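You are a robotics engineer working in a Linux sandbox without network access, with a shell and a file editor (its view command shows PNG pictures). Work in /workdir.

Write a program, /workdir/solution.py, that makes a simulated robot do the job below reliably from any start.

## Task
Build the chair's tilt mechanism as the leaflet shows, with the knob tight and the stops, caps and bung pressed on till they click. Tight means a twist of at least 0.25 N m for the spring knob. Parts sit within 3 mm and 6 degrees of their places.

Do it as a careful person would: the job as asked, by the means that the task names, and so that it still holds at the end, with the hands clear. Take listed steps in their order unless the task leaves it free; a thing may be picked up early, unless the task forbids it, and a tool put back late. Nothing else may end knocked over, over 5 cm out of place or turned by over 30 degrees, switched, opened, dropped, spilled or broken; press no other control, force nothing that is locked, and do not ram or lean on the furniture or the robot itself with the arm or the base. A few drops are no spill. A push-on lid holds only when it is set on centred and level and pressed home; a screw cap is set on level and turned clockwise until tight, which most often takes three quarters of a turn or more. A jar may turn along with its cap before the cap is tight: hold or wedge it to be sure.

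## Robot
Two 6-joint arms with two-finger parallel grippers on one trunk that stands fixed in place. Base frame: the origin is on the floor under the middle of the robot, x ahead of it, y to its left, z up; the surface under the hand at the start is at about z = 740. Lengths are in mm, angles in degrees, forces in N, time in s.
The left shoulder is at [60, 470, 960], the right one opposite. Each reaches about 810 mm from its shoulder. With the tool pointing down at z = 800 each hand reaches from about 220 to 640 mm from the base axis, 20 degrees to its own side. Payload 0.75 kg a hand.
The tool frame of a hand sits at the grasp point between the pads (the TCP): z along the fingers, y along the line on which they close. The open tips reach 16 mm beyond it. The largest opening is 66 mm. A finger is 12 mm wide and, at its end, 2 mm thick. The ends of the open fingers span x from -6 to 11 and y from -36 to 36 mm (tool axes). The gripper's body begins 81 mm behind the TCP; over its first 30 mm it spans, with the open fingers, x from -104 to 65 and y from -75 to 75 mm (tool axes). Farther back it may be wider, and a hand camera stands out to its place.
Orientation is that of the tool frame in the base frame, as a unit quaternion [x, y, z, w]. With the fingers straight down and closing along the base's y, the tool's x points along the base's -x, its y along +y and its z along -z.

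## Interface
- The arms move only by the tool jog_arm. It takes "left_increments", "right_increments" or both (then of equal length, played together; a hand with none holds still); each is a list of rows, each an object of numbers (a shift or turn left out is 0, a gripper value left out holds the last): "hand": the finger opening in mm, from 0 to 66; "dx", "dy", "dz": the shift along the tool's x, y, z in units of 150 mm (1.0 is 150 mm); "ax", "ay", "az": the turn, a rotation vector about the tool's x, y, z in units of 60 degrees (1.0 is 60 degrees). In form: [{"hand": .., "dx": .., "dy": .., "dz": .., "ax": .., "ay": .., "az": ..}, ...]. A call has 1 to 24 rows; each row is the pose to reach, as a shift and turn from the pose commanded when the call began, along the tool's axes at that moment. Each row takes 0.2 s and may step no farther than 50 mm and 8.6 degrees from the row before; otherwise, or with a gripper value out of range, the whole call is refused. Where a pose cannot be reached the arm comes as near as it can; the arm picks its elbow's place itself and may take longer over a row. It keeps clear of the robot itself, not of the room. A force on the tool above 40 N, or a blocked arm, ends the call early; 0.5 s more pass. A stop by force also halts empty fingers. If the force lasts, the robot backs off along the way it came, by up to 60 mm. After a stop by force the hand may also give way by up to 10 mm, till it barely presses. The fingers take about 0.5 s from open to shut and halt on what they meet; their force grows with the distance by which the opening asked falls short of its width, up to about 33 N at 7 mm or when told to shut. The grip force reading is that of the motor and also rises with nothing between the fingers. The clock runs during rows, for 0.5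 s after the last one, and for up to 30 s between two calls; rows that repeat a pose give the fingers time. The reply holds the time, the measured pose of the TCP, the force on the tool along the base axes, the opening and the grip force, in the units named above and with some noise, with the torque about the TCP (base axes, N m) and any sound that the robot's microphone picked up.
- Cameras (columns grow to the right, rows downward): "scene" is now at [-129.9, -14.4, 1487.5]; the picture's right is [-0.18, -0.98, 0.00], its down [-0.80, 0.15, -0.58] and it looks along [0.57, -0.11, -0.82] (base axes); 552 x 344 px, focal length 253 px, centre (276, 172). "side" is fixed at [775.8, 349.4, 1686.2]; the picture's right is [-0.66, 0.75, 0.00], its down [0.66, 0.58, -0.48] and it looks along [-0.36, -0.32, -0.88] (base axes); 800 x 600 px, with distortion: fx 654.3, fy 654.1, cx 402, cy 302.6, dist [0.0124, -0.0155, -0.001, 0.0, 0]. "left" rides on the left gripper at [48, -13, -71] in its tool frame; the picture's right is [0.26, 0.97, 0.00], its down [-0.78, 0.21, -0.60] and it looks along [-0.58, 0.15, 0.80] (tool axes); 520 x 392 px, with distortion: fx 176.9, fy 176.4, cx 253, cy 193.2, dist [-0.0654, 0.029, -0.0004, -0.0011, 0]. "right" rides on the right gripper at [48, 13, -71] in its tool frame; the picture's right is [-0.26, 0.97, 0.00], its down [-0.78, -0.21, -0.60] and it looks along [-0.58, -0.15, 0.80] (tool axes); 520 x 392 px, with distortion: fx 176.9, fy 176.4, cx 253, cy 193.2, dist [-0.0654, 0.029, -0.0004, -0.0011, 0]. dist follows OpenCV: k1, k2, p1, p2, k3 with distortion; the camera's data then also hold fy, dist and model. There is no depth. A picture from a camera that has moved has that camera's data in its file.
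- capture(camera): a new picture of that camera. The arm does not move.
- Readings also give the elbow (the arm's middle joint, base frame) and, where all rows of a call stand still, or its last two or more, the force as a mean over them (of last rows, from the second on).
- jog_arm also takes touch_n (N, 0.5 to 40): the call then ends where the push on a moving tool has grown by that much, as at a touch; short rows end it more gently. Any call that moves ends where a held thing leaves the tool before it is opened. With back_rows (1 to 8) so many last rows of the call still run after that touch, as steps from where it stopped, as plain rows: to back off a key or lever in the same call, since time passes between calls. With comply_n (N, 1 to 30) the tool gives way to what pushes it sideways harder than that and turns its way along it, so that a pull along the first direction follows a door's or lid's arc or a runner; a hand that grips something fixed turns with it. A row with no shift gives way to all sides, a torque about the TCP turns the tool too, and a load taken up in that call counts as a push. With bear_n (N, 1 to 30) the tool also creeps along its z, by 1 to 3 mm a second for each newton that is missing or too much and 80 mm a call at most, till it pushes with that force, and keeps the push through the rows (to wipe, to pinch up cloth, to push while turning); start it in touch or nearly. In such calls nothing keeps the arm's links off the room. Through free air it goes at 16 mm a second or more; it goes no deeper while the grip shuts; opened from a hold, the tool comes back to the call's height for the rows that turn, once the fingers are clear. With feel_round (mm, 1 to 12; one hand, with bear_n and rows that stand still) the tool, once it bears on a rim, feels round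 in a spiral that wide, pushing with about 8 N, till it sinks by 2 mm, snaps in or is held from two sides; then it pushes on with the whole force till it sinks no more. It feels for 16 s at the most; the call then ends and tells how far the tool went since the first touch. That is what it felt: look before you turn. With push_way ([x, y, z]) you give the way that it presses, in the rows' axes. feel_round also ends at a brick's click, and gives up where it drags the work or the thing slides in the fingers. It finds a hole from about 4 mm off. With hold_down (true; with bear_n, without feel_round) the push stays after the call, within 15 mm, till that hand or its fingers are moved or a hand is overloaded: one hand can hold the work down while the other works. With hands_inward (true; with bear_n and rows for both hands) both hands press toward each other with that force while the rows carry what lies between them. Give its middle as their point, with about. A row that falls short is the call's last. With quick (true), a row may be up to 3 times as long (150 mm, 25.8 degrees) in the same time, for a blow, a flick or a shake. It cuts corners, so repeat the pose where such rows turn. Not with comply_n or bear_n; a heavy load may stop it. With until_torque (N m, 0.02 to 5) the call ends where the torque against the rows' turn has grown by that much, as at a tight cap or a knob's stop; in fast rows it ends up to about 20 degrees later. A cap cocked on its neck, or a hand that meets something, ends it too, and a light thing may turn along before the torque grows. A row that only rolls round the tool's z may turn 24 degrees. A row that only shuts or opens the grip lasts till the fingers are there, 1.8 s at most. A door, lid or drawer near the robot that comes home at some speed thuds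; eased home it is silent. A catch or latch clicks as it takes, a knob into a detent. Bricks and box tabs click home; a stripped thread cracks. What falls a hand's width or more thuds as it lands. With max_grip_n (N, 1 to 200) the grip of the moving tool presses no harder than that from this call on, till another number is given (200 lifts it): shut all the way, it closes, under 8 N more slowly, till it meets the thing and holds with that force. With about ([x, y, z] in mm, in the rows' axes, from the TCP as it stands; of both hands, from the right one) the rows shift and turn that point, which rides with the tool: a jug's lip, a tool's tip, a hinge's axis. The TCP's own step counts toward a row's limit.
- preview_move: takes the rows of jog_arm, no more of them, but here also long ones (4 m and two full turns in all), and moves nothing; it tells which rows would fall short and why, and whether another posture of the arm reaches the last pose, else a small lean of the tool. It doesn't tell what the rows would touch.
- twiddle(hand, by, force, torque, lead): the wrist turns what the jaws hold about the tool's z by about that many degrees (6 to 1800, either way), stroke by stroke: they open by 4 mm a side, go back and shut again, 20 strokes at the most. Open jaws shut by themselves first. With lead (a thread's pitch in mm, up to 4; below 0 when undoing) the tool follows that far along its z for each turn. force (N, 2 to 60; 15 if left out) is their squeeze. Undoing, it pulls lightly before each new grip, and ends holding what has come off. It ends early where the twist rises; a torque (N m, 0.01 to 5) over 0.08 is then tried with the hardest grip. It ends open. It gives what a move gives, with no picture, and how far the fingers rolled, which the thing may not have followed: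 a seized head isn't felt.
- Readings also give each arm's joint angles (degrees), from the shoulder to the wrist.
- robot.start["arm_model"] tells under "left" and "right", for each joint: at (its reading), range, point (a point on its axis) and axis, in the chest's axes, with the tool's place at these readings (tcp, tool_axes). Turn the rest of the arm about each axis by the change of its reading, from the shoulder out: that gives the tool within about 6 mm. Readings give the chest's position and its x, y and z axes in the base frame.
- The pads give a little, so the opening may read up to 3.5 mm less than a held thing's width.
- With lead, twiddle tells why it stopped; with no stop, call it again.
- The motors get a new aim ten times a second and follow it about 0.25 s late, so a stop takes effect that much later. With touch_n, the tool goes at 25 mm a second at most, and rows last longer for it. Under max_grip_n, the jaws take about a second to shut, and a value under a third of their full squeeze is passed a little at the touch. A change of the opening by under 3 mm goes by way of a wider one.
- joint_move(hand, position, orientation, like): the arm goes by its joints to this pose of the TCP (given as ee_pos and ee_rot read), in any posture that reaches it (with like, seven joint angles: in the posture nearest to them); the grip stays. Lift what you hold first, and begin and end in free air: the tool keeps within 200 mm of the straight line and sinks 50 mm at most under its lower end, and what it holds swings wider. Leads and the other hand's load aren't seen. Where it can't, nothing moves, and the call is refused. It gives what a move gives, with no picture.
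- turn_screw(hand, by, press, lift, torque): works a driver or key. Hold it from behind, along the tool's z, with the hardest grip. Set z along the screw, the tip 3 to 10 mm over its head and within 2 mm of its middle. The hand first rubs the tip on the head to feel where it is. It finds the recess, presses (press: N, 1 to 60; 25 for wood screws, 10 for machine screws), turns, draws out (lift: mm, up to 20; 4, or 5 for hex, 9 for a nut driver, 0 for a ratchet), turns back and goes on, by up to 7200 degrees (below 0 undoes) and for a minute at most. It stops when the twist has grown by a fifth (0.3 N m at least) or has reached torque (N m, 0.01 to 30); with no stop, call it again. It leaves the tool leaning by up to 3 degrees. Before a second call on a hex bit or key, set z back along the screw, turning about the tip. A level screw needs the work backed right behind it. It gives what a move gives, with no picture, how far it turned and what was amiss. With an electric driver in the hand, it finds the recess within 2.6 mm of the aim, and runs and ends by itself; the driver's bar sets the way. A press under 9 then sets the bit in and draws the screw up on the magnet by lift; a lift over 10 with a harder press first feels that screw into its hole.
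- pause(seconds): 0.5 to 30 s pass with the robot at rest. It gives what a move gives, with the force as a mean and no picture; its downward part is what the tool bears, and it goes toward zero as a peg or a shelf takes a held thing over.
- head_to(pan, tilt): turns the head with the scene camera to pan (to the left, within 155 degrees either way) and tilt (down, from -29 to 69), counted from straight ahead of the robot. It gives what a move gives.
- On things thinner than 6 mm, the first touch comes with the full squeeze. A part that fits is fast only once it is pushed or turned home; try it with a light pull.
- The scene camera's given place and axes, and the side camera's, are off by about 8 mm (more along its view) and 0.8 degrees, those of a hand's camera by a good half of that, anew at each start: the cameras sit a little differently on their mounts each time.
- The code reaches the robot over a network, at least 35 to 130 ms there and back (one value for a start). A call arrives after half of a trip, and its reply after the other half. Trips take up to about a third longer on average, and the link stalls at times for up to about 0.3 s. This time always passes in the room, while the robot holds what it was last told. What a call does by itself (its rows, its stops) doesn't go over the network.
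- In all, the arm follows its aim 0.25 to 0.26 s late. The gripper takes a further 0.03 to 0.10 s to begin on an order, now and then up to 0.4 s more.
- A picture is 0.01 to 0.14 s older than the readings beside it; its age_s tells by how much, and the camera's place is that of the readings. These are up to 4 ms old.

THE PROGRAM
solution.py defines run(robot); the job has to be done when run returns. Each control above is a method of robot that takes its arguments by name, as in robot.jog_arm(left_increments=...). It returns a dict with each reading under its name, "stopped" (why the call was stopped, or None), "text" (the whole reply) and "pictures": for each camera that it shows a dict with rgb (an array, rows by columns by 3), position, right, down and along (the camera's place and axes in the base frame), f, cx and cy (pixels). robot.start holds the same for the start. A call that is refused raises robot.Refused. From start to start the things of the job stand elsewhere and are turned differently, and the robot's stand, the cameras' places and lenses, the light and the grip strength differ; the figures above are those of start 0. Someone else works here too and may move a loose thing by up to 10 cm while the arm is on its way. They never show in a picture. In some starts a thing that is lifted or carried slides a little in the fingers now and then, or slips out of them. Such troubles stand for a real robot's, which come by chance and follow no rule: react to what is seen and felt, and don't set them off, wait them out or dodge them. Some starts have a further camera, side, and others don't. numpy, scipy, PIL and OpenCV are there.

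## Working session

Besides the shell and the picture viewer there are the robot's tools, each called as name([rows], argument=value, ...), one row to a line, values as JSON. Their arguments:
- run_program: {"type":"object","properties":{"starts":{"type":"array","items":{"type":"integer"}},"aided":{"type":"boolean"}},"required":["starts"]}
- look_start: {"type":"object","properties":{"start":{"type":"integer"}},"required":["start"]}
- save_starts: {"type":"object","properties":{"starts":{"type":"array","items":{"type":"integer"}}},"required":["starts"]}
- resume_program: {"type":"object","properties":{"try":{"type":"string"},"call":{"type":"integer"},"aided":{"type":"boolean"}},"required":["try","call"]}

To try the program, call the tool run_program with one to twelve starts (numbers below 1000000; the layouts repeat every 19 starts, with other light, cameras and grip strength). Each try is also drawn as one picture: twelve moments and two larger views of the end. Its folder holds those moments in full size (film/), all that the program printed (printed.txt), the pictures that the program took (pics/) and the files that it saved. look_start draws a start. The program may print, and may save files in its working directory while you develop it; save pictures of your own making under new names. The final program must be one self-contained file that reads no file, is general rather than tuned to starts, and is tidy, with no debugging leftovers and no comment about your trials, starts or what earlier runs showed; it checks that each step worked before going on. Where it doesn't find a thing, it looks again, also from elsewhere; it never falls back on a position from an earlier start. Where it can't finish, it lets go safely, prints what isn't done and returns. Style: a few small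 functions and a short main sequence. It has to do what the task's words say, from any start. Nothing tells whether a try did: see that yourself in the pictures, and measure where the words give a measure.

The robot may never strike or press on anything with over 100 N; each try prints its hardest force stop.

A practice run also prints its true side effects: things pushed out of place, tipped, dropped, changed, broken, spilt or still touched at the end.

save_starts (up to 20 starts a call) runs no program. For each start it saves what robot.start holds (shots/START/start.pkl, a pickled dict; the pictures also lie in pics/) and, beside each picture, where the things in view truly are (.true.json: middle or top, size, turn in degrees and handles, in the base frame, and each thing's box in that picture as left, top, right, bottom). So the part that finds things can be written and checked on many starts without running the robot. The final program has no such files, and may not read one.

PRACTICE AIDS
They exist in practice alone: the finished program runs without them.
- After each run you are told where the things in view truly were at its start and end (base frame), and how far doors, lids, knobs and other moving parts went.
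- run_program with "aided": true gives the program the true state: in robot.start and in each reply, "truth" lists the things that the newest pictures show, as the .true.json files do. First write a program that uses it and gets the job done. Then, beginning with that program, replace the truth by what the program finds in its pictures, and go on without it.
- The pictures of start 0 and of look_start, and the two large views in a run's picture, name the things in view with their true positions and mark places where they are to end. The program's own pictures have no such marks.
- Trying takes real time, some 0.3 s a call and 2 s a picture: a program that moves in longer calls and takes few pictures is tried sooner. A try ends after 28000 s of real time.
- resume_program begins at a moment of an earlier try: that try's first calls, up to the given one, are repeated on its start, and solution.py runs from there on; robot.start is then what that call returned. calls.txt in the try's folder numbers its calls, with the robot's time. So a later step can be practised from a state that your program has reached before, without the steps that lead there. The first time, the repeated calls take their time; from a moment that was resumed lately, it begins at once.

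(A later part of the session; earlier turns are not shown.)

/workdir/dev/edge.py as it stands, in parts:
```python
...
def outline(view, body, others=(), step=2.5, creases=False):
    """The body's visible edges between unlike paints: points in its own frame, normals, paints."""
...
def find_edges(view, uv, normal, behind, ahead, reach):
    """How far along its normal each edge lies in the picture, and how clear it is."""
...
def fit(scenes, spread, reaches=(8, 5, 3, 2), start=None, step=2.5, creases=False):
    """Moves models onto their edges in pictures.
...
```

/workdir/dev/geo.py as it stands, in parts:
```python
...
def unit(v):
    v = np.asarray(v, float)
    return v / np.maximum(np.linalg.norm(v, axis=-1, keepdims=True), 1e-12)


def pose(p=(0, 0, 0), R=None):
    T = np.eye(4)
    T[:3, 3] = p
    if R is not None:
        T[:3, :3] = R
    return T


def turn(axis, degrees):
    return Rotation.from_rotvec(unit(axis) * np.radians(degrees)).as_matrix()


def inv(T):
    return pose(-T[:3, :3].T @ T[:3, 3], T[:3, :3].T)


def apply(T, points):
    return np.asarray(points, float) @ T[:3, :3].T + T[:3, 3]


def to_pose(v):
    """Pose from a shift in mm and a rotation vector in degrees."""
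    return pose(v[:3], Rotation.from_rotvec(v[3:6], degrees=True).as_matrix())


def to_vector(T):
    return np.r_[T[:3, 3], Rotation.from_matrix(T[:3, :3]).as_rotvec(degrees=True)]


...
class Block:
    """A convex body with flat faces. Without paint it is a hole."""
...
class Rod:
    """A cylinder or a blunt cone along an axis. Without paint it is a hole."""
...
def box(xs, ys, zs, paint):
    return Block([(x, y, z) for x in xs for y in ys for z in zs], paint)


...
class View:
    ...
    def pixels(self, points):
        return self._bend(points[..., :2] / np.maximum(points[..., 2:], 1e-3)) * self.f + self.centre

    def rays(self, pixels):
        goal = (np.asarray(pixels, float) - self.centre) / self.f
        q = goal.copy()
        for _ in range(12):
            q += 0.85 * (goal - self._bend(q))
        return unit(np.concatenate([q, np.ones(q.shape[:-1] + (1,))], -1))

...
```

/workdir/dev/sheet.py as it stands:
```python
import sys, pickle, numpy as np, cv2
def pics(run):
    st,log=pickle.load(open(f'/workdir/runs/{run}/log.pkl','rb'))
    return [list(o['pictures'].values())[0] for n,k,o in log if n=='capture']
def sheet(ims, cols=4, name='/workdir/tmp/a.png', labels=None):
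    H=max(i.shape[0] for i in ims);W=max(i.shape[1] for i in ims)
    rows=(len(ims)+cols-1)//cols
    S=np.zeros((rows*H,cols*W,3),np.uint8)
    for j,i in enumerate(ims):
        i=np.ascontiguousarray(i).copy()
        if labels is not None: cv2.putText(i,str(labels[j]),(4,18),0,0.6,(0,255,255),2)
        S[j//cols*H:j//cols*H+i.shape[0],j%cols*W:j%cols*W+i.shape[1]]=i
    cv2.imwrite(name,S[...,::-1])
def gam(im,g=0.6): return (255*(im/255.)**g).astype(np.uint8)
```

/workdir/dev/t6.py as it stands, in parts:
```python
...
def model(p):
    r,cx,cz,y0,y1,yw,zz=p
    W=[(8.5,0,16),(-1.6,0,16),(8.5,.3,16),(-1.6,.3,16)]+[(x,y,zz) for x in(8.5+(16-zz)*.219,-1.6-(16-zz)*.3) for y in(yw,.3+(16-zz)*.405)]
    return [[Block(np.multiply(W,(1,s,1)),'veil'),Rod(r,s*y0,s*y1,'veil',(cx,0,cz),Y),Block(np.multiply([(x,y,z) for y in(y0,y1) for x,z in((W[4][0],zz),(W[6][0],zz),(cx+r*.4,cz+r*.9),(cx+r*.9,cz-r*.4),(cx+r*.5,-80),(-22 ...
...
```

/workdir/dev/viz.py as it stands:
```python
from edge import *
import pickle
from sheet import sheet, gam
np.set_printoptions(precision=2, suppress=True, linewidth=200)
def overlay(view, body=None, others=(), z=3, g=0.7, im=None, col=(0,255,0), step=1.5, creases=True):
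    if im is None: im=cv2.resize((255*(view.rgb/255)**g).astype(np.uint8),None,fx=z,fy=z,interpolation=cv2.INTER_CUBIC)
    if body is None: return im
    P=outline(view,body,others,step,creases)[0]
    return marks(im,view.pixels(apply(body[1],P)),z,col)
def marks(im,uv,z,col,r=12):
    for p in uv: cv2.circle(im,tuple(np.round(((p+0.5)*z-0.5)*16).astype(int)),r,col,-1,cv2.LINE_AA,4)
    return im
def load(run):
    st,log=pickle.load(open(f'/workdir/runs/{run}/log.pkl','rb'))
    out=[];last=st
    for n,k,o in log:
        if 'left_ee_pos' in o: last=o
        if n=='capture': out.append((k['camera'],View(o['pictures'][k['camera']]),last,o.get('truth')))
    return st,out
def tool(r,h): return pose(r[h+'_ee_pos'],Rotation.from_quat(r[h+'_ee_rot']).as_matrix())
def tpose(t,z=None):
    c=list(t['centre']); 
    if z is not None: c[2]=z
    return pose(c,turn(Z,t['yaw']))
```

View /workdir/tmp/a.png

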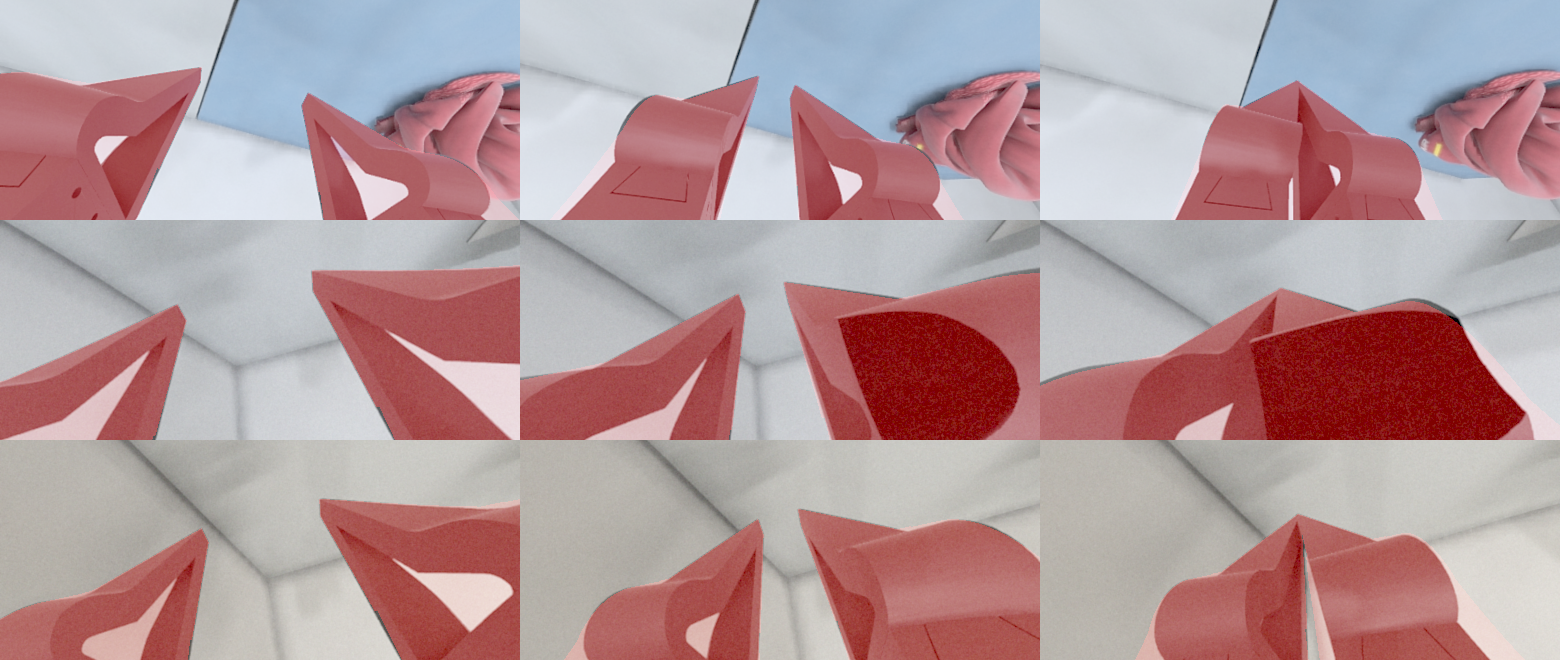

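```bash
cd /workdir/dev; cat > fing.py <<'E'
from edge import *
def nominal(h):
    s=1 if h=='left' else -1
    return pose((48,-13*s,-71),Rotation.from_matrix(np.array([[.2565*s,.9665,0],[-.775,.2058*s,-.597],[-.577,.153*s,.802]]).T).as_matrix())
def finger(side, paint):
    wedge = [(x, y, 16) for x in (8.5, -1.6) for y in (0, 0.3)] + [(x, y, -36) for x in (19.9, -17.4) for y in (3.9, 21.4)]
    root = [(x, y, z) for y in (4, 24.5) for x, z in ((20, -36), (-17.4, -36), (27, -56), (21, -80), (-22, -80), (-22, -52))]
    return [Block(np.multiply(wedge, (1, side, 1)), paint), Block(np.multiply(root, (1, side, 1)), "veil"),
            Rod(13.5, 4.5 * side, 24.5 * side, "veil", (14.8, 0, -51.2), Y)]
F=[finger(s,'veil') for s in(-1,1)]
def jaws(T,gap): return [(f,T@pose((0,s*gap/2,0))) for f,s in zip(F,(-1,1))]
E
cat > bundle.py <<'E'
from viz import *
from fing import *
from scipy.optimize import least_squares
def carry(S0,S1,P):
    """move edge points P of solids S0 to the same places on solids S1"""
    out=P.copy();best=np.full(len(P),1e9)
    for a,b in zip(S0,S1):
        q=apply(inv(a.place),P)
        if isinstance(a,Rod):
            t=q[:,2]/a.length;r=np.hypot(q[:,0],q[:,1]);ra=a.radii[0]+t*(a.radii[1]-a.radii[0]);rb=b.radii[0]+t*(b.radii[1]-b.radii[0])
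            d=np.abs(r-ra)+np.maximum(0,np.abs(t-.5)-.5)*a.length
            n=apply(b.place,np.c_[q[:,:2]*(rb/np.maximum(r,1e-9))[:,None],t*b.length])
        else:
            lo,hi=a.corners.min(0),a.corners.max(0);t=(q-lo)/(hi-lo);e=np.sort(np.minimum(np.abs(q-lo),np.abs(q-hi)),1)
            d=e[:,1]+np.maximum(0,np.abs(t-.5)-.5).max(1)*50
            n=b.corners.min(0)+t*np.ptp(b.corners,axis=0)
        m=d<best;out[m]=n[m];best[m]=d[m]
    return out
def bundle(model,g,free,obs,reaches=(4,3,2,2),creases=True,gs=5,step=2):
    """obs: list of [view,T,others,spread]; the poses are refined in place"""
    g=dict(g)
    for reach in reaches:
        S=model(**g);A=np.zeros((len(free),)*2);b=np.zeros(len(free));keep=[];st=[]
        SS=[model(**{**g,k:g[k]+.02}) for k in free]
        for o in obs:
            view,T,others,spread=o[:4]
            P,n,be,ah=outline(view,(S,T),others,step,creases);uv=view.pixels(apply(T,P))
            if len(P)<5: keep.append(None);continue
            sh,cl=find_edges(view,uv,n,be,ah,reach);r=-sh
            Jg=np.column_stack([((view.pixels(apply(T,carry(S,s1,P)))-uv)*n).sum(1)/.02 for s1 in SS])
            Jx=np.column_stack([((view.pixels(apply(T@to_pose(d),P))-uv)*n).sum(1)/.01 for d in .01*np.eye(6)])
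            keep.append([o,Jg,Jx,r,cl,np.zeros(6)])
        dg=np.zeros(len(free))
        for sc in np.geomspace(reach,.5,6):
            A=np.eye(len(free))/gs**2;b=np.zeros(len(free));back=[]
            for k in keep:
                if k is None: continue
                o,Jg,Jx,r,cl,dx=k;e=r+Jg@dg+Jx@dx;w=cl/(1+(e/sc)**2)**2
                H=np.linalg.inv(Jx.T@(w[:,None]*Jx)+np.diag(1/np.array(o[3],float)**2));B=Jg.T@(w[:,None]*Jx)
                A+=Jg.T@(w[:,None]*Jg)-B@H@B.T;b+=Jg.T@(w*r)-B@H@(Jx.T@(w*r));back.append((k,H,B,Jx.T@(w*r)))
            dg=-np.linalg.solve(A,b)
            for k,H,B,c in back: k[5]=-H@(c+B.T@dg)
        for k in keep:
            if k: k[0][1]=k[0][1]@to_pose(k[5]);st.append(np.abs(k[3]+k[1]@dg+k[2]@k[5])[k[4]>.3])
        for k,d in zip(free,dg): g[k]+=d
    sd=np.sqrt(np.diag(np.linalg.inv(A)))
    print(' '.join(f'{k}={g[k]:.2f}({s:.2f})' for k,s in zip(free,sd)),'| median',np.median(np.concatenate(st)).round(2))
    return g
E
cat > t7.py <<'E'
from bundle import *
M=pickle.load(open('mounts.pkl','rb'))
st,V=load('003_start15')
g=dict(t=4,hx=63,hy=98,hr=4,px=18,py=-62,qy=85,pr=3,ph=10,cx0=31,cx1=43,cr=15,cw=15,cz=30,cy=0,sy=55,sr=5,sh=92,br=8,bh=20)
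def plate(t,hx,hy,hr,px,py,qy,pr,ph,cx0,cx1,cr,cw,cz,cy,sy,sr,sh,br,bh):
    S=[box((-75,75),(-110,110),(0,t),'dark')]
    S+=[Rod(hr,0,t,None,(a*hx,b*hy,0)) for a in(-1,1) for b in (-1,1)]
    S+=[Rod(pr,t,ph,'steel',p) for p in((-px,py,0),(px,py,0),(0,qy,0))]
    for a in(-1,1): S+=[box((a*cx0,a*cx1),(cy-cw,cy+cw),(t,bh),'dark'),Rod(cr,a*cx0,a*cx1,'dark',(0,cy,cz),X),Rod(br,a*cx0,a*cx1,None,(0,cy,cz),X)]
    S+=[Rod(sr,t,sh,'steel',(0,sy,0))]
    return S
if __name__=='__main__':
  W=pose((410,-15,740),turn(Z,-90));S=plate(**g);obs=[]
  for i in range(26):
    h,v,r,_=V[i];m=M['15',h];Tt=tool(r,h);oth=jaws(inv(m),66)
    f=lambda x:inv(Tt@to_pose(x)@m)@W
    x,C,n=fit([(v,S[:1],f,lambda x:oth)],[6,6,6,4,4,4],(35,25,15,10,6,4,2),step=4)
    obs.append([v,f(x),oth,[5]*3+[2]*3,i]);print(i,h,x,np.sqrt(np.diag(C)),n)
  pickle.dump(obs,open('obs.pkl','wb'))
  sheet([overlay(o[0],(S,o[1]),o[2],2)[:500] for o in [obs[i] for i in(2,11,15,17)]],2)
E
time python3 t7.py
```

```text
0 right [ 3.71 -3.21 -1.87 -0.18  1.28  1.3 ] [1.14 3.41 0.92 0.99 0.37 0.15] [(89, 89)]
1 right [ 3.23 -4.19 -1.21 -0.4   1.31  1.41] [0.6  2.41 1.12 1.02 0.27 0.12] [(79, 83)]
2 right [ 1.36 -7.84 -0.28 -0.74  1.26  1.51] [0.57 0.32 0.2  0.12 0.24 0.07] [(138, 146)]
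3 right [ 0.27 -4.75 -0.61 -0.36  1.27  1.3 ] [0.71 2.07 1.92 0.72 0.31 0.14] [(91, 100)]
4 right [  2.18 -10.54   2.2    0.76   1.27   1.74] [0.54 0.78 0.37 0.22 0.18 0.08] [(123, 131)]
5 right [  1.88 -11.53   2.32   0.8    1.35   1.8 ] [0.39 0.46 0.22 0.14 0.17 0.08] [(135, 146)]
6 right [ 5.34 -2.16 -0.52 -0.35  1.42  1.52] [0.44 1.69 3.87 0.63 0.56 0.12] [(100, 102)]
7 right [ 5.51 -2.07 -1.01 -1.46 -0.55  1.03] [1.09 1.09 0.45 0.35 0.35 0.14] [(96, 99)]
8 right [ 5.57  3.14 -1.2  -0.19 -2.24  0.94] [0.68 0.95 0.19 0.38 0.23 0.12] [(127, 127)]
9 right [ 1.51 -6.31 -1.1  -1.17  1.21  0.93] [0.61 0.81 0.15 0.26 0.26 0.08] [(126, 130)]
10 right [-4.23 -3.2  -1.39  0.98  1.96  0.99] [0.85 0.84 0.3  0.34 0.21 0.1 ] [(121, 124)]
11 right [-5.23  2.76 -0.89  2.61  0.39  0.99] [0.52 0.79 0.18 0.27 0.19 0.07] [(159, 159)]
12 right [ 1.57 -5.53 -1.42 -1.06  1.28  0.9 ] [0.9  1.24 0.2  0.35 0.31 0.08] [(130, 134)]
13 left [-3.86 -2.22 -5.02 -0.31 -2.05  1.44] [1.17 4.97 1.92 1.49 0.36 0.2 ] [(76, 78)]
14 left [-6.01 -1.81 -1.16  1.16 -1.71  1.79] [1.68 5.15 5.78 2.05 0.29 0.17] [(68, 72)]
15 left [ -6.7  -14.46   0.24  -2.02  -2.04   2.87] [0.6  0.31 0.2  0.11 0.25 0.06] [(134, 144)]
16 left [ -3.74 -10.87  -0.03  -1.74  -2.18   2.68] [0.67 2.03 1.3  0.64 0.28 0.13] [(91, 103)]
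17 left [ -4.51 -16.33   0.04   0.52  -2.04   2.94] [0.52 0.52 0.18 0.16 0.19 0.07] [(133, 141)]
18 left [13.4   6.68 -4.48  4.3  -7.9  -1.72] [2.11 4.47 3.68 1.34 0.66 0.85] [(52, 159)]
19 left [-15.97  -9.74   1.06  -0.84  -2.49   3.26] [0.27 1.97 2.78 0.62 0.5  0.11] [(101, 103)]
20 left [-10.96  -0.93  -0.2   -3.78   1.48   1.77] [1.01 1.16 0.38 0.38 0.33 0.16] [(91, 95)]
21 left [-6.81  9.17 -0.1  -1.08  3.84  1.74] [0.71 1.24 0.2  0.5  0.24 0.14] [(123, 123)]
22 left [ -4.64 -10.71  -0.28  -3.2   -2.18   1.9 ] [0.55 0.79 0.17 0.26 0.24 0.07] [(123, 127)]
23 left [  7.41 -10.22  -0.18   0.04  -3.55   1.71] [0.91 0.81 0.43 0.33 0.2  0.12] [(120, 123)]
24 left [12.28  0.71  0.05  2.98 -1.37  1.91] [0.64 1.01 0.24 0.33 0.23 0.09] [(156, 158)]
25 left [-3.91 -9.94 -0.57 -3.39 -2.11  1.42] [0.91 1.5  0.27 0.41 0.3  0.08] [(121, 124)]
real	0m2.318s
user	0m1.810s
sys	0m0.637s
```

View /workdir/tmp/a.png

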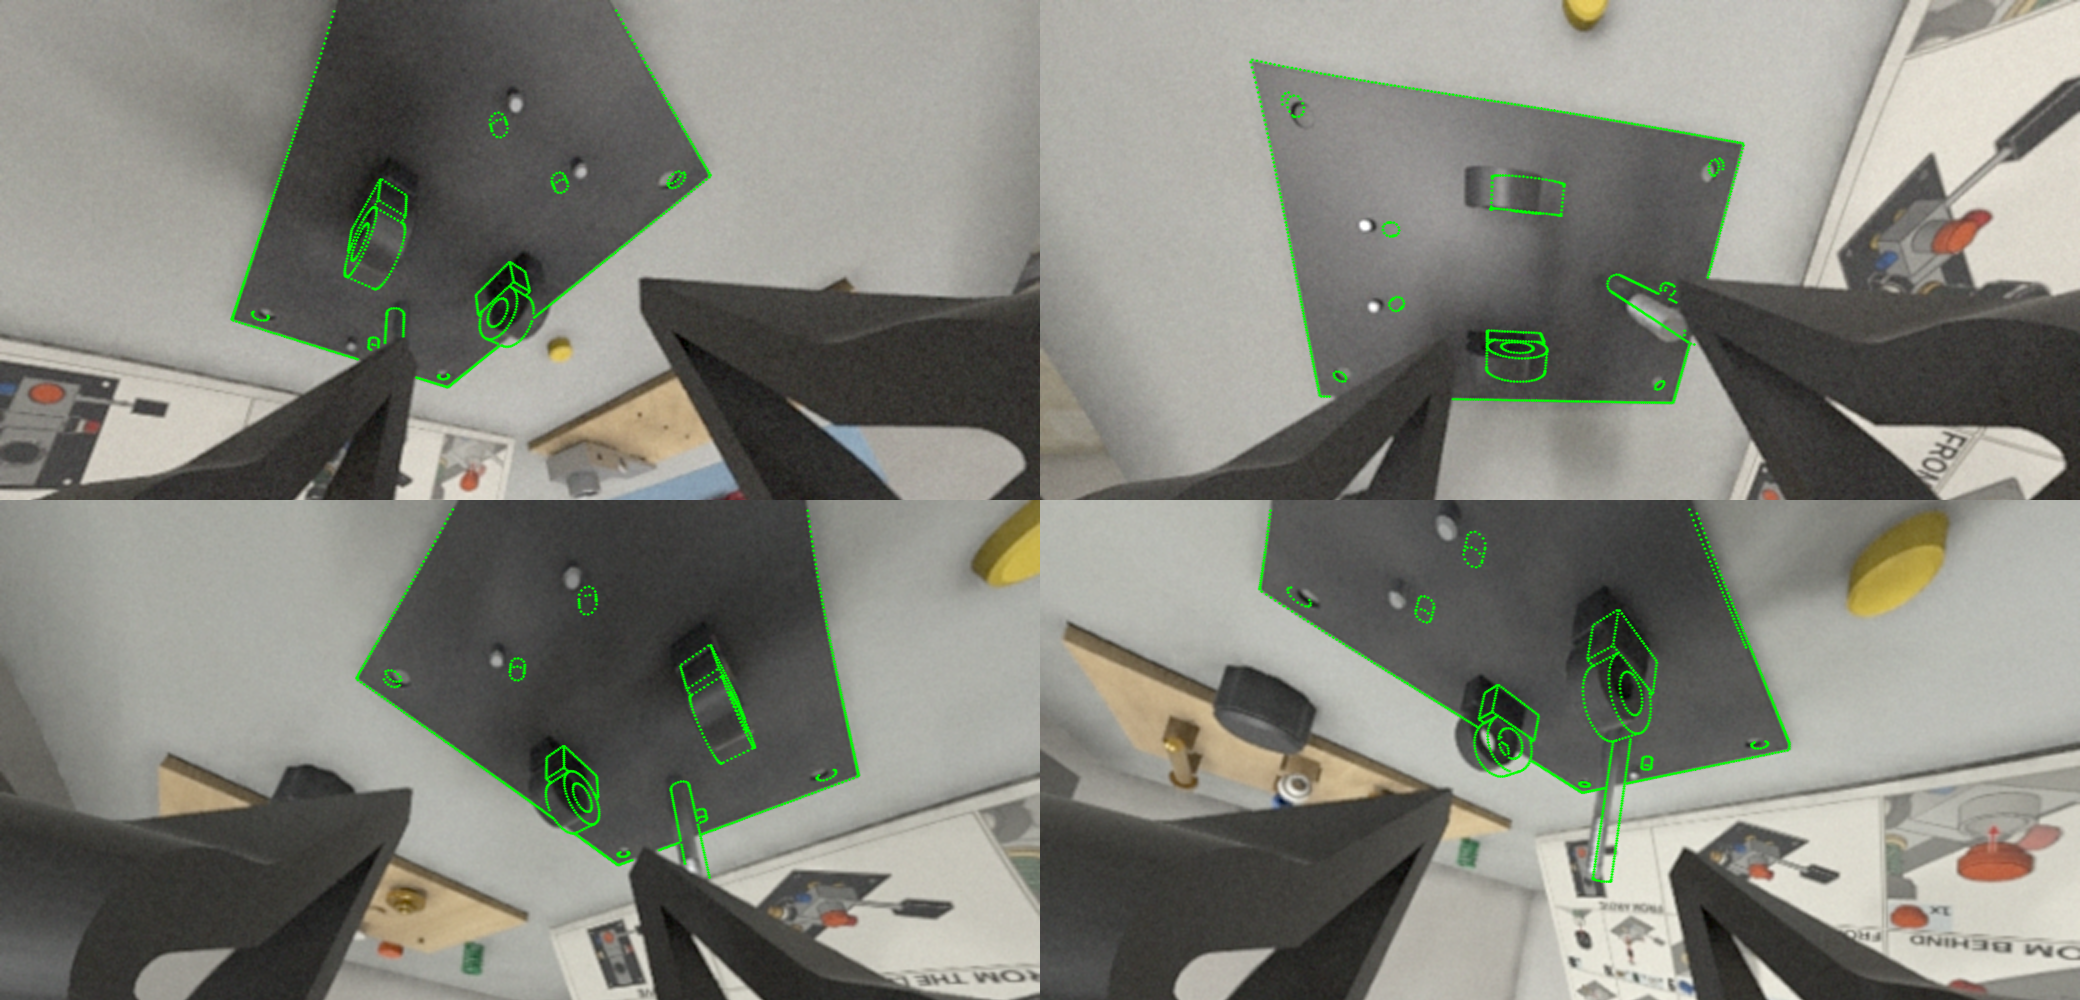

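```bash
cd /workdir/dev; cat > t8.py <<'E'
from t7 import *
obs=pickle.load(open('obs.pkl','rb'))
def tri(L):
    A=np.zeros((3,3));b=np.zeros(3)
    for i,u,v in L:
        T=inv(obs[i][1]);d=T[:3,:3]@obs[i][0].rays(np.array([u,v])/2-.25);Q=np.eye(3)-np.outer(d,d);A+=Q;b+=Q@T[:3,3]
    return np.linalg.solve(A,b)
print(tri([(2,516,103),(11,333,306),(15,497,159),(17,357,99)]),tri([(2,580,171),(11,325,225),(15,573,78),(17,406,27)]),tri([(2,351,346),(17,594,275)]),tri([(11,628,326),(17,555,378)]))
g.update(py=-74,qy=86,ph=11,cy=-10,sy=48,hx=62,hy=97,hr=4.5,cr=16,cw=16,cz=32)
obs.pop(18)
for i in range(2): g=bundle(plate,g,['py','px','qy','ph','cy','sy','hx','hy','cx0','cx1','cz','sh'],obs,(8,6,4))
g=bundle(plate,g,list(g),obs,(4,3,2,2,2))
S=plate(**g);pickle.dump((g,obs),open('obs2.pkl','wb'))
ims=[]
for i,(x,y) in((1,(150,0)),(2,(150,40)),(5,(200,50)),(11,(100,50)),(17,(190,30)),(8,(200,30))):
    o=obs[i];ims.append(overlay(o[0],(S,o[1]),o[2],4,.5,step=2.5)[4*y:4*y+640,4*x:4*x+680])
sheet(ims,3)
E
time python3 t8.py
```

```text
[ 18.88 -72.17  11.03] [-19.19 -72.09  10.87] [12.08 90.56 10.49] [-2.15 44.03 93.4 ]
py=-73.02(0.14) px=19.32(0.14) qy=97.04(0.73) ph=10.60(0.22) cy=-9.92(0.08) sy=46.38(0.14) hx=60.18(0.09) hy=95.28(0.08) cx0=31.55(0.04) cx1=44.87(0.05) cz=29.23(0.10) sh=90.94(0.25) | median 0.2
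py=-72.58(0.14) px=19.31(0.15) qy=112.72(0.28) ph=10.40(0.20) cy=-9.92(0.08) sy=46.38(0.14) hx=60.19(0.09) hy=95.28(0.08) cx0=31.55(0.04) cx1=44.88(0.05) cz=29.22(0.10) sh=90.84(0.26) | median 0.2
t=3.32(0.08) hx=60.13(0.08) hy=95.18(0.07) hr=4.14(0.05) px=19.06(0.07) py=-72.14(0.07) qy=111.84(0.27) pr=2.06(0.04) ph=11.61(0.17) cx0=31.43(0.04) cx1=44.92(0.04) cr=15.67(0.04) cw=15.66(0.05) cz=29.20(0.12) cy=-10.08(0.07) sy=46.14(0.14) sr=4.93(0.03) sh=90.47(0.24) br=8.98(0.09) bh=18.80(0.20) | median 0.15
real	0m12.815s
user	0m12.317s
sys	0m0.661s
```

View /workdir/tmp/a.png

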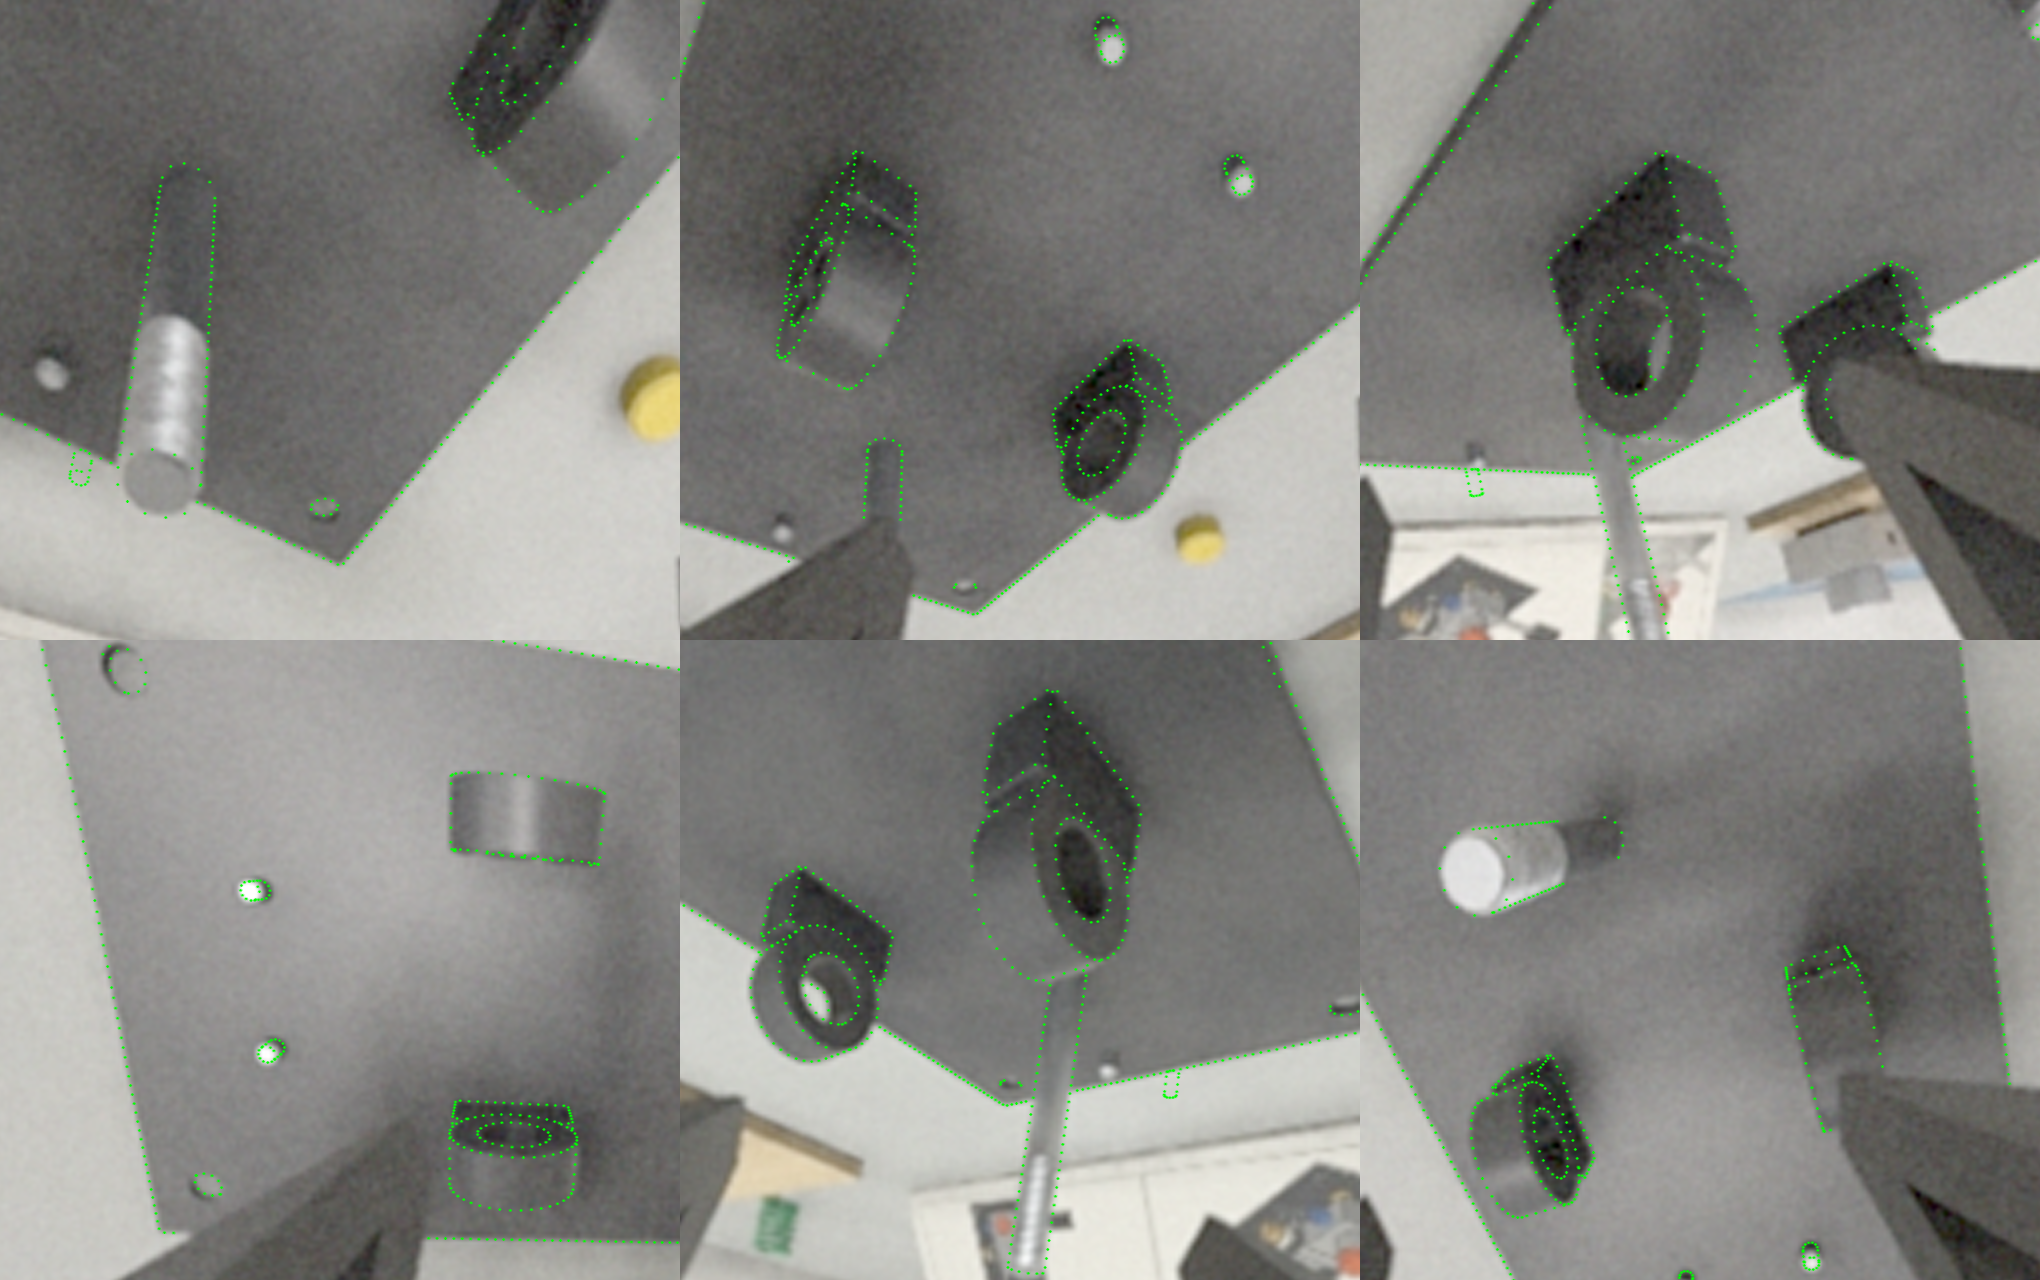

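```bash
cd /workdir/dev; cat > t9.py <<'E'
from bundle import *
g,obs=pickle.load(open('obs2.pkl','rb'))
g.update(qx=12,qy=90,pr=2.5,ph=11,s0=58,sh=92,t=4,br=8.3,ch=1.0)
def plate(t,hx,hy,hr,px,py,qx,qy,pr,ph,cx0,cx1,cr,cw,cz,cy,sy,sr,sh,br,bh,s0,ch):
    S=[box((-75,75),(-110,110),(0,t),'dark')]
    S+=[Rod(hr,0,t,None,(a*hx,b*hy,0)) for a in(-1,1) for b in (-1,1)]
    S+=[Rod(pr,ph-.3,ph,'steel',p) for p in((-px,py,0),(px,py,0),(qx,qy,0))]
    for a in(-1,1): S+=[box((a*cx0,a*cx1),(cy-cw,cy+cw),(t,bh),'dark'),Rod(cr,a*cx0,a*cx1,'dark',(0,cy,cz),X),Rod(br,a*cx0,a*cx1,None,(0,cy,cz),X)]
    S+=[Rod(sr-.2,t,s0,'veil',(0,sy,0)),Rod(sr,s0,sh-ch,'steel',(0,sy,0)),Rod((sr,sr-ch),sh-ch,sh,'steel',(0,sy,0))]
    return S
if __name__=='__main__':
  for i in range(2): g=bundle(plate,g,[k for k in g if k not in('ch',)],obs,(4,3,2,2,2))
  S=plate(**g);pickle.dump((g,obs),open('obs3.pkl','wb'))
  M=pickle.load(open('mounts.pkl','rb'));st,V=load('003_start15');W=pose((410,-15,740),turn(Z,-90))
  for o in obs:
    h,v,r,_=V[o[4]];Tt=tool(r,h);tr=W@inv(o[1])@inv(M['15',h])
    print(o[4],h,tr[:3,3]-Tt[:3,3],Rotation.from_matrix(tr[:3,:3]@Tt[:3,:3].T).as_rotvec(degrees=True),np.array(r[h+'_joint angles'])[[0,1,3,4,5,6]])
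E
time python3 t9.py
```

```text
t=3.32(0.08) hx=60.12(0.07) hy=95.18(0.07) hr=4.14(0.05) px=19.03(0.05) py=-72.10(0.06) qy=90.13(0.12) pr=2.17(0.03) ph=11.52(0.14) cx0=31.45(0.04) cx1=44.92(0.04) cr=15.68(0.04) cw=15.67(0.05) cz=29.19(0.12) cy=-10.08(0.07) sy=46.17(0.14) sr=4.93(0.03) sh=91.48(0.19) br=9.00(0.09) bh=19.01(0.19) qx=12.10(0.09) s0=59.68(0.95) | median 0.15
t=3.32(0.08) hx=60.12(0.08) hy=95.18(0.07) hr=4.14(0.05) px=19.03(0.05) py=-72.11(0.06) qy=90.13(0.12) pr=2.17(0.03) ph=11.51(0.14) cx0=31.43(0.04) cx1=44.90(0.04) cr=15.68(0.04) cw=15.67(0.05) cz=29.20(0.12) cy=-10.08(0.07) sy=46.15(0.14) sr=4.95(0.03) sh=91.37(0.19) br=8.98(0.09) bh=18.94(0.20) qx=12.10(0.09) s0=59.60(0.95) | median 0.15
0 right [ 2.45 -5.82 -0.18] [-0.46  2.03 -0.95] [52.2 39.  61.7 -0.5 55.1  0.5]
1 right [ 2.05 -5.87 -0.83] [-0.25  1.83 -1.07] [52.1 46.1 59.9 -0.1 49.1 -0.1]
2 right [ 5.61 -5.07 -0.92] [-0.48  1.74 -1.11] [56.5 29.1 93.1  0.2 33.4 -0.5]
3 right [ 4.02 -4.16 -1.63] [ 0.1   1.65 -0.85] [43.7 32.3 83.8  1.3 38.2 -1.3]
4 right [ 7.86 -6.32 -3.77] [-0.59  1.26 -1.81] [ 50.2  21.  116.9   4.2  -2.4  -4.8]
5 right [ 9.08 -6.54 -3.81] [-0.61  1.42 -1.81] [ 50.7  28.  118.   -0.3 -12.2   0.6]
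6 right [ 3.99 -3.33 -2.96] [-0.38  1.39 -1.43] [ 42.1  35.1 104.6  -1.    0.2 -44.2]
7 right [ 3.93 -4.91  0.07] [ 0.21  1.77 -0.63] [ 52.2  40.   68.1  -0.3  55.8 -60. ]
8 right [ 4.73 -4.66  0.43] [ 0.43  2.35 -0.47] [  52.6   40.4   69.2    0.    56.3 -119.7]
9 right [ 3.46 -4.61  0.11] [-0.38  1.68 -0.67] [52.6 40.4 69.1  0.1 55.8 -1. ]
10 right [ 3.67 -3.75  0.54] [-0.68  2.25 -0.68] [52.6 40.4 69.   0.1 56.1 59.7]
11 right [ 4.39 -4.03  0.14] [-0.47  2.71 -0.54] [ 52.5  40.4  68.9  -0.3  55.8 120.4]
12 right [ 3.22 -4.39  0.42] [-0.41  1.78 -0.59] [52.4 38.4 65.7  0.1 61.8  0.5]
13 left [-7.94 -9.39  1.46] [ 0.49 -4.29 -0.21] [53.9 46.2 49.  -0.7 60.6  0.6]
14 left [ -8.59 -10.51   1.34] [ 0.54 -4.2  -0.55] [53.9 52.7 47.2 -0.1 55.4  0. ]
15 left [ -9.01 -12.74   1.87] [-0.19 -3.64 -1.79] [58.2 33.2 85.7  0.1 36.6 -0.3]
16 left [ -7.52 -10.87   2.02] [ 0.74 -3.91 -1.43] [46.2 35.7 77.6  0.4 41.  -0.1]
17 left [-10.97 -12.93   2.32] [-0.54 -2.61 -2.46] [ 51.9  24.6 111.5   5.2  -0.2  -5.4]
19 left [-12.49 -15.98   1.95] [-0.41 -3.05 -2.74] [ 44.5  37.1  98.8   1.2   3.7 -47.1]
20 left [-6.14 -9.69  0.53] [ 0.08 -4.55 -0.87] [ 54.2  46.3  57.4  -0.3  61.8 -60.2]
21 left [ -5.3  -10.18   0.7 ] [-0.26 -4.02 -1.07] [  54.2   46.3   58.5    0.1   60.4 -120.2]
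22 left [ -6.11 -10.18   0.83] [ 0.45 -4.12 -1.05] [54.2 46.  59.2  0.  60.1 -0.6]
23 left [ -6.13 -10.62   0.72] [ 0.46 -3.77 -0.94] [54.2 45.8 59.1  0.  60.5 60. ]
24 left [ -6.28 -10.65   0.64] [ 0.2  -3.76 -1.13] [ 54.2  45.3  59.1   0.2  60.5 119.7]
25 left [-5.96 -9.28  0.9 ] [ 0.6  -4.2  -0.52] [54.2 43.8 54.7  0.  67.   0.6]
real	0m13.994s
user	0m13.413s
sys	0m0.759s
```

```bash
cd /workdir/dev; cat > kin.py <<'E'
from geo import *
JOINTS = [0, 1, 3, 4, 5, 6]
class Chain:
    def __init__(self, start, hand):
        m = start["arm_model"][hand]
        chest = np.array(start["chest position"])
        self.at = np.array(m["at"])[JOINTS]
        self.range = np.array(m["range"])[JOINTS]
        self.points = np.array(m["point"])[JOINTS] + chest
        self.axes = unit(np.array(m["axis"])[JOINTS])
        self.tool = pose(m["tcp"] + chest, Rotation.from_matrix(np.transpose(m["tool_axes"])).as_matrix())
    def place(self, q):
        turns = Rotation.from_rotvec(self.axes * (q - self.at)[:, None], degrees=True).as_matrix()
        R, p, axes, points = np.eye(3), np.zeros(3), [], []
        for step, axis, point in zip(turns, self.axes, self.points):
            axes.append(R @ axis); points.append(R @ point + p)
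            R, p = R @ step, p + R @ (point - step @ point)
        T = pose(p, R) @ self.tool
        return T, np.vstack([np.radians(np.cross(axes, T[:3, 3] - points)).T, np.transpose(axes)])
    def solve(self, T, q):
        q = np.array(q, float)
        for _ in range(40):
            now, J = self.place(q)
            miss = np.r_[T[:3, 3] - now[:3, 3], Rotation.from_matrix(T[:3, :3] @ now[:3, :3].T).as_rotvec(degrees=True)]
            if np.abs(miss).max() < 0.003: break
            step = np.linalg.solve(J.T @ J + 1e-4 * np.eye(6), J.T @ miss)
            q += step * min(1, 20 / np.abs(step).max())
        return q, np.abs(miss).max()
E
cat > t10.py <<'E'
from bundle import *
from kin import *
g,obs=pickle.load(open('obs3.pkl','rb'))
M=pickle.load(open('mounts.pkl','rb'));st,V=load('003_start15');W=pose((410,-15,740.6),turn(Z,-90))
for h in('right','left'):
    ch=Chain(st,h);D=[]
    e=[]
    for hh,v,r,_ in V:
        if hh==h:
            q=np.array(r[h+'_joint angles'])[JOINTS];e.append(to_vector(inv(tool(r,h))@ch.place(q)[0]))
    print(h,'FK vs read',np.mean(e,0),np.std(e,0))
    for o in obs:
        hh,v,r,_=V[o[4]]
        if hh==h: D.append((ch.solve(tool(r,h),np.array(r[h+'_joint angles'])[JOINTS])[0],W@inv(o[1])@inv(M['15',h])))
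    def res(x,raw=False):
        out=[]
        for q,T in D:
            P=pose(x[6:9])@ch.place(q+x[:6])[0]@to_pose(x[9:15]);out.append(to_vector(inv(T)@P))
        out=np.array(out)
        return out if raw else np.r_[(out*[1,1,1,3,3,3]).ravel(),x/([3]*6+[3]*3+[1.5]*3+[.5]*3)*.5]
    o=least_squares(res,np.zeros(15));print(o.x);print(res(o.x,1).std(0),np.abs(res(o.x,1)).max(0))
# friction
st,log=pickle.load(open('/workdir/runs/004_start15/log.pkl','rb'))
h='right';ch=Chain(st,h);C=tool(st,h);out=[]
for n,k,o in log:
    if n=='jog_arm' and h+'_increments' in k:
        r=k[h+'_increments'][-1];C=C@to_pose(np.r_[np.array([r['dx'],r['dy'],r['dz']])*150,np.array([r['ax'],r['ay'],r['az']])*60])
        qm=ch.solve(tool(o,h),np.array(o[h+'_joint angles'])[JOINTS])[0];qc=ch.solve(C,qm)[0]
        J=ch.place(qm)[1];tau=J[:3].T@o[h+'_ft_force']*57.3/1000+J[3:].T@o[h+'_ft_torque']
        out.append(np.r_[qc,qm,tau])
out=np.array(out)[-97:]
import matplotlib
E
python3 t10.py; python3 -c "import matplotlib" 
```

```text
right FK vs read [-0.    0.02  0.04 -0.    0.   -0.01] [0.24 0.29 0.26 0.05 0.05 0.06]
[-0.15 -0.2  -0.18  1.61  1.89  0.03  9.59 -1.86 -2.85  0.15  0.4  -2.25  0.45 -0.14  0.  ]
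[1.14 1.05 0.41 0.17 0.14 0.16] [3.18 3.38 0.99 0.37 0.24 0.34]
left FK vs read [ 0.14  0.01  0.13 -0.01  0.01 -0.01] [0.32 0.26 0.27 0.06 0.07 0.05]
[ 1.29  0.45 -1.63 -3.57 -0.85  1.15 -8.69 -1.04 -7.68  0.15  0.02 -3.13 -0.54  0.04 -0.03]
[0.39 1.4  0.66 0.22 0.12 0.11] [0.68 4.51 1.38 0.5  0.25 0.33]Traceback (most recent call last):
  File "/workdir/dev/t10.py", line 32, in <module>
    import matplotlib
ModuleNotFoundError: No module named 'matplotlib'
Traceback (most recent call last):
  File "<string>", line 1, in <module>
    import matplotlib
ModuleNotFoundError: No module named 'matplotlib'
```

```bash
cd /workdir/dev; sed -i '$d' t10.py; cat >> t10.py <<'E'
def plot(x,y,W=420,H=320):
    im=np.full((H,W,3),255,np.uint8);u=20+(x-x.min())/np.ptp(x)*(W-40);v=H-20-(y-y.min())/np.ptp(y)*(H-50)
    cv2.polylines(im,[np.c_[u,v].astype(np.int32)],False,(180,180,180))
    for a,b in zip(u,v): cv2.circle(im,(int(a),int(b)),2,(200,0,0),-1)
    cv2.putText(im,f'x {np.ptp(x):.2f} y {y.min():.2f}..{y.max():.2f}',(5,15),0,.5,(0,0,0));return im
lag=out[:,:6]-out[:,6:12]
sheet([plot(out[:,6+j],lag[:,j]) for j in range(6)]+[plot(lag[:,j],out[:,12+j]) for j in range(6)],3)
for j in range(6): print(j,np.polyfit(lag[:,j],out[:,12+j],1),np.std(out[:,12+j]-np.polyval(np.polyfit(lag[:,j],out[:,12+j],1),lag[:,j])).round(3))
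from t9 import plate
S=plate(**g);st,V=load('004_start15');W=pose((410,-15,740.6),turn(Z,-90));x=None
for h,v,r,_ in V[8:]:
    m=M['15',h];Tt=v.place@inv(nominal(h));oth=jaws(inv(m),66)
    f=lambda x:inv(Tt@to_pose(x)@m)@W
    x,C,n=fit([(v,S,f,lambda x:oth)],[10,10,10,4,4,4],(25,15,10,6,4,2,2),step=2,start=x,creases=False);print(x,np.sqrt(np.diag(C)),n)
E
python3 t10.py | tail -30
```

```text
0 [-0.61 -0.01] 0.293
1 [0.15 0.46] 0.758
2 [-4.18  0.87] 1.247
3 [0.29 0.05] 0.103
4 [0.33 0.1 ] 1.508
5 [-0.15  0.02] 0.027
[-3.14 -3.88 -2.25  1.23  1.71  1.37] [0.26 0.35 0.13 0.13 0.09 0.05] [(431, 484)]
[-3.28 -3.69 -2.1   1.33  1.73  1.43] [0.23 0.36 0.13 0.13 0.09 0.05] [(413, 477)]
[-3.01 -3.72 -2.22  1.3   1.72  1.42] [0.24 0.35 0.13 0.13 0.09 0.05] [(426, 477)]
[-2.83 -3.76 -2.23  1.22  1.73  1.39] [0.27 0.34 0.13 0.12 0.09 0.05] [(420, 471)]
[-2.86 -3.62 -2.19  1.27  1.73  1.33] [0.28 0.32 0.12 0.11 0.1  0.05] [(426, 464)]
[-2.75 -3.3  -2.37  1.27  1.73  1.3 ] [0.3  0.27 0.12 0.1  0.1  0.05] [(413, 448)]
[-2.72 -3.38 -2.28  1.26  1.71  1.33] [0.29 0.27 0.12 0.1  0.1  0.05] [(389, 434)]
[-2.88 -3.94 -2.19  1.22  1.76  1.36] [0.25 0.32 0.12 0.12 0.09 0.05] [(397, 450)]
[-3.   -3.65 -2.6   1.28  1.71  1.31] [0.28 0.32 0.13 0.12 0.1  0.05] [(422, 469)]
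[-2.77 -3.61 -2.29  1.25  1.74  1.31] [0.29 0.31 0.14 0.11 0.1  0.05] [(426, 464)]
[-2.73 -3.71 -2.44  1.27  1.72  1.33] [0.26 0.3  0.13 0.11 0.09 0.05] [(420, 468)]
[-2.95 -3.78 -2.33  1.33  1.71  1.35] [0.24 0.31 0.12 0.12 0.09 0.05] [(398, 451)]
[-3.15 -3.9  -1.95  1.24  1.73  1.4 ] [0.25 0.32 0.12 0.12 0.09 0.05] [(396, 453)]
[-2.99 -4.06 -2.06  1.15  1.71  1.45] [0.24 0.33 0.12 0.13 0.09 0.05] [(381, 441)]
[-2.78 -3.81 -2.2   1.2   1.71  1.42] [0.27 0.35 0.12 0.13 0.09 0.05] [(391, 447)]
[-2.65 -3.94 -2.39  1.29  1.67  1.36] [0.28 0.33 0.13 0.12 0.1  0.05] [(403, 456)]
[-3.07 -3.65 -2.46  1.22  1.72  1.4 ] [0.25 0.31 0.12 0.12 0.09 0.05] [(399, 445)]
[-2.95 -3.97 -2.3   1.3   1.77  1.4 ] [0.23 0.28 0.11 0.11 0.08 0.05] [(381, 433)]
[-3.18 -3.7  -2.29  1.21  1.77  1.42] [0.24 0.32 0.11 0.13 0.09 0.05] [(376, 435)]
[-2.89 -3.79 -2.52  1.22  1.75  1.38] [0.23 0.3  0.11 0.12 0.09 0.05] [(393, 446)]
[-3.03 -4.02 -2.3   1.17  1.75  1.39] [0.27 0.34 0.12 0.13 0.09 0.05] [(394, 453)]
[-2.95 -3.71 -2.39  1.23  1.77  1.34] [0.31 0.37 0.13 0.13 0.1  0.05] [(413, 458)]
[-2.81 -3.67 -2.42  1.21  1.69  1.35] [0.29 0.34 0.13 0.12 0.1  0.05] [(415, 462)]
[-2.7  -3.85 -2.39  1.2   1.73  1.36] [0.3  0.35 0.13 0.12 0.1  0.05] [(423, 479)]
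```

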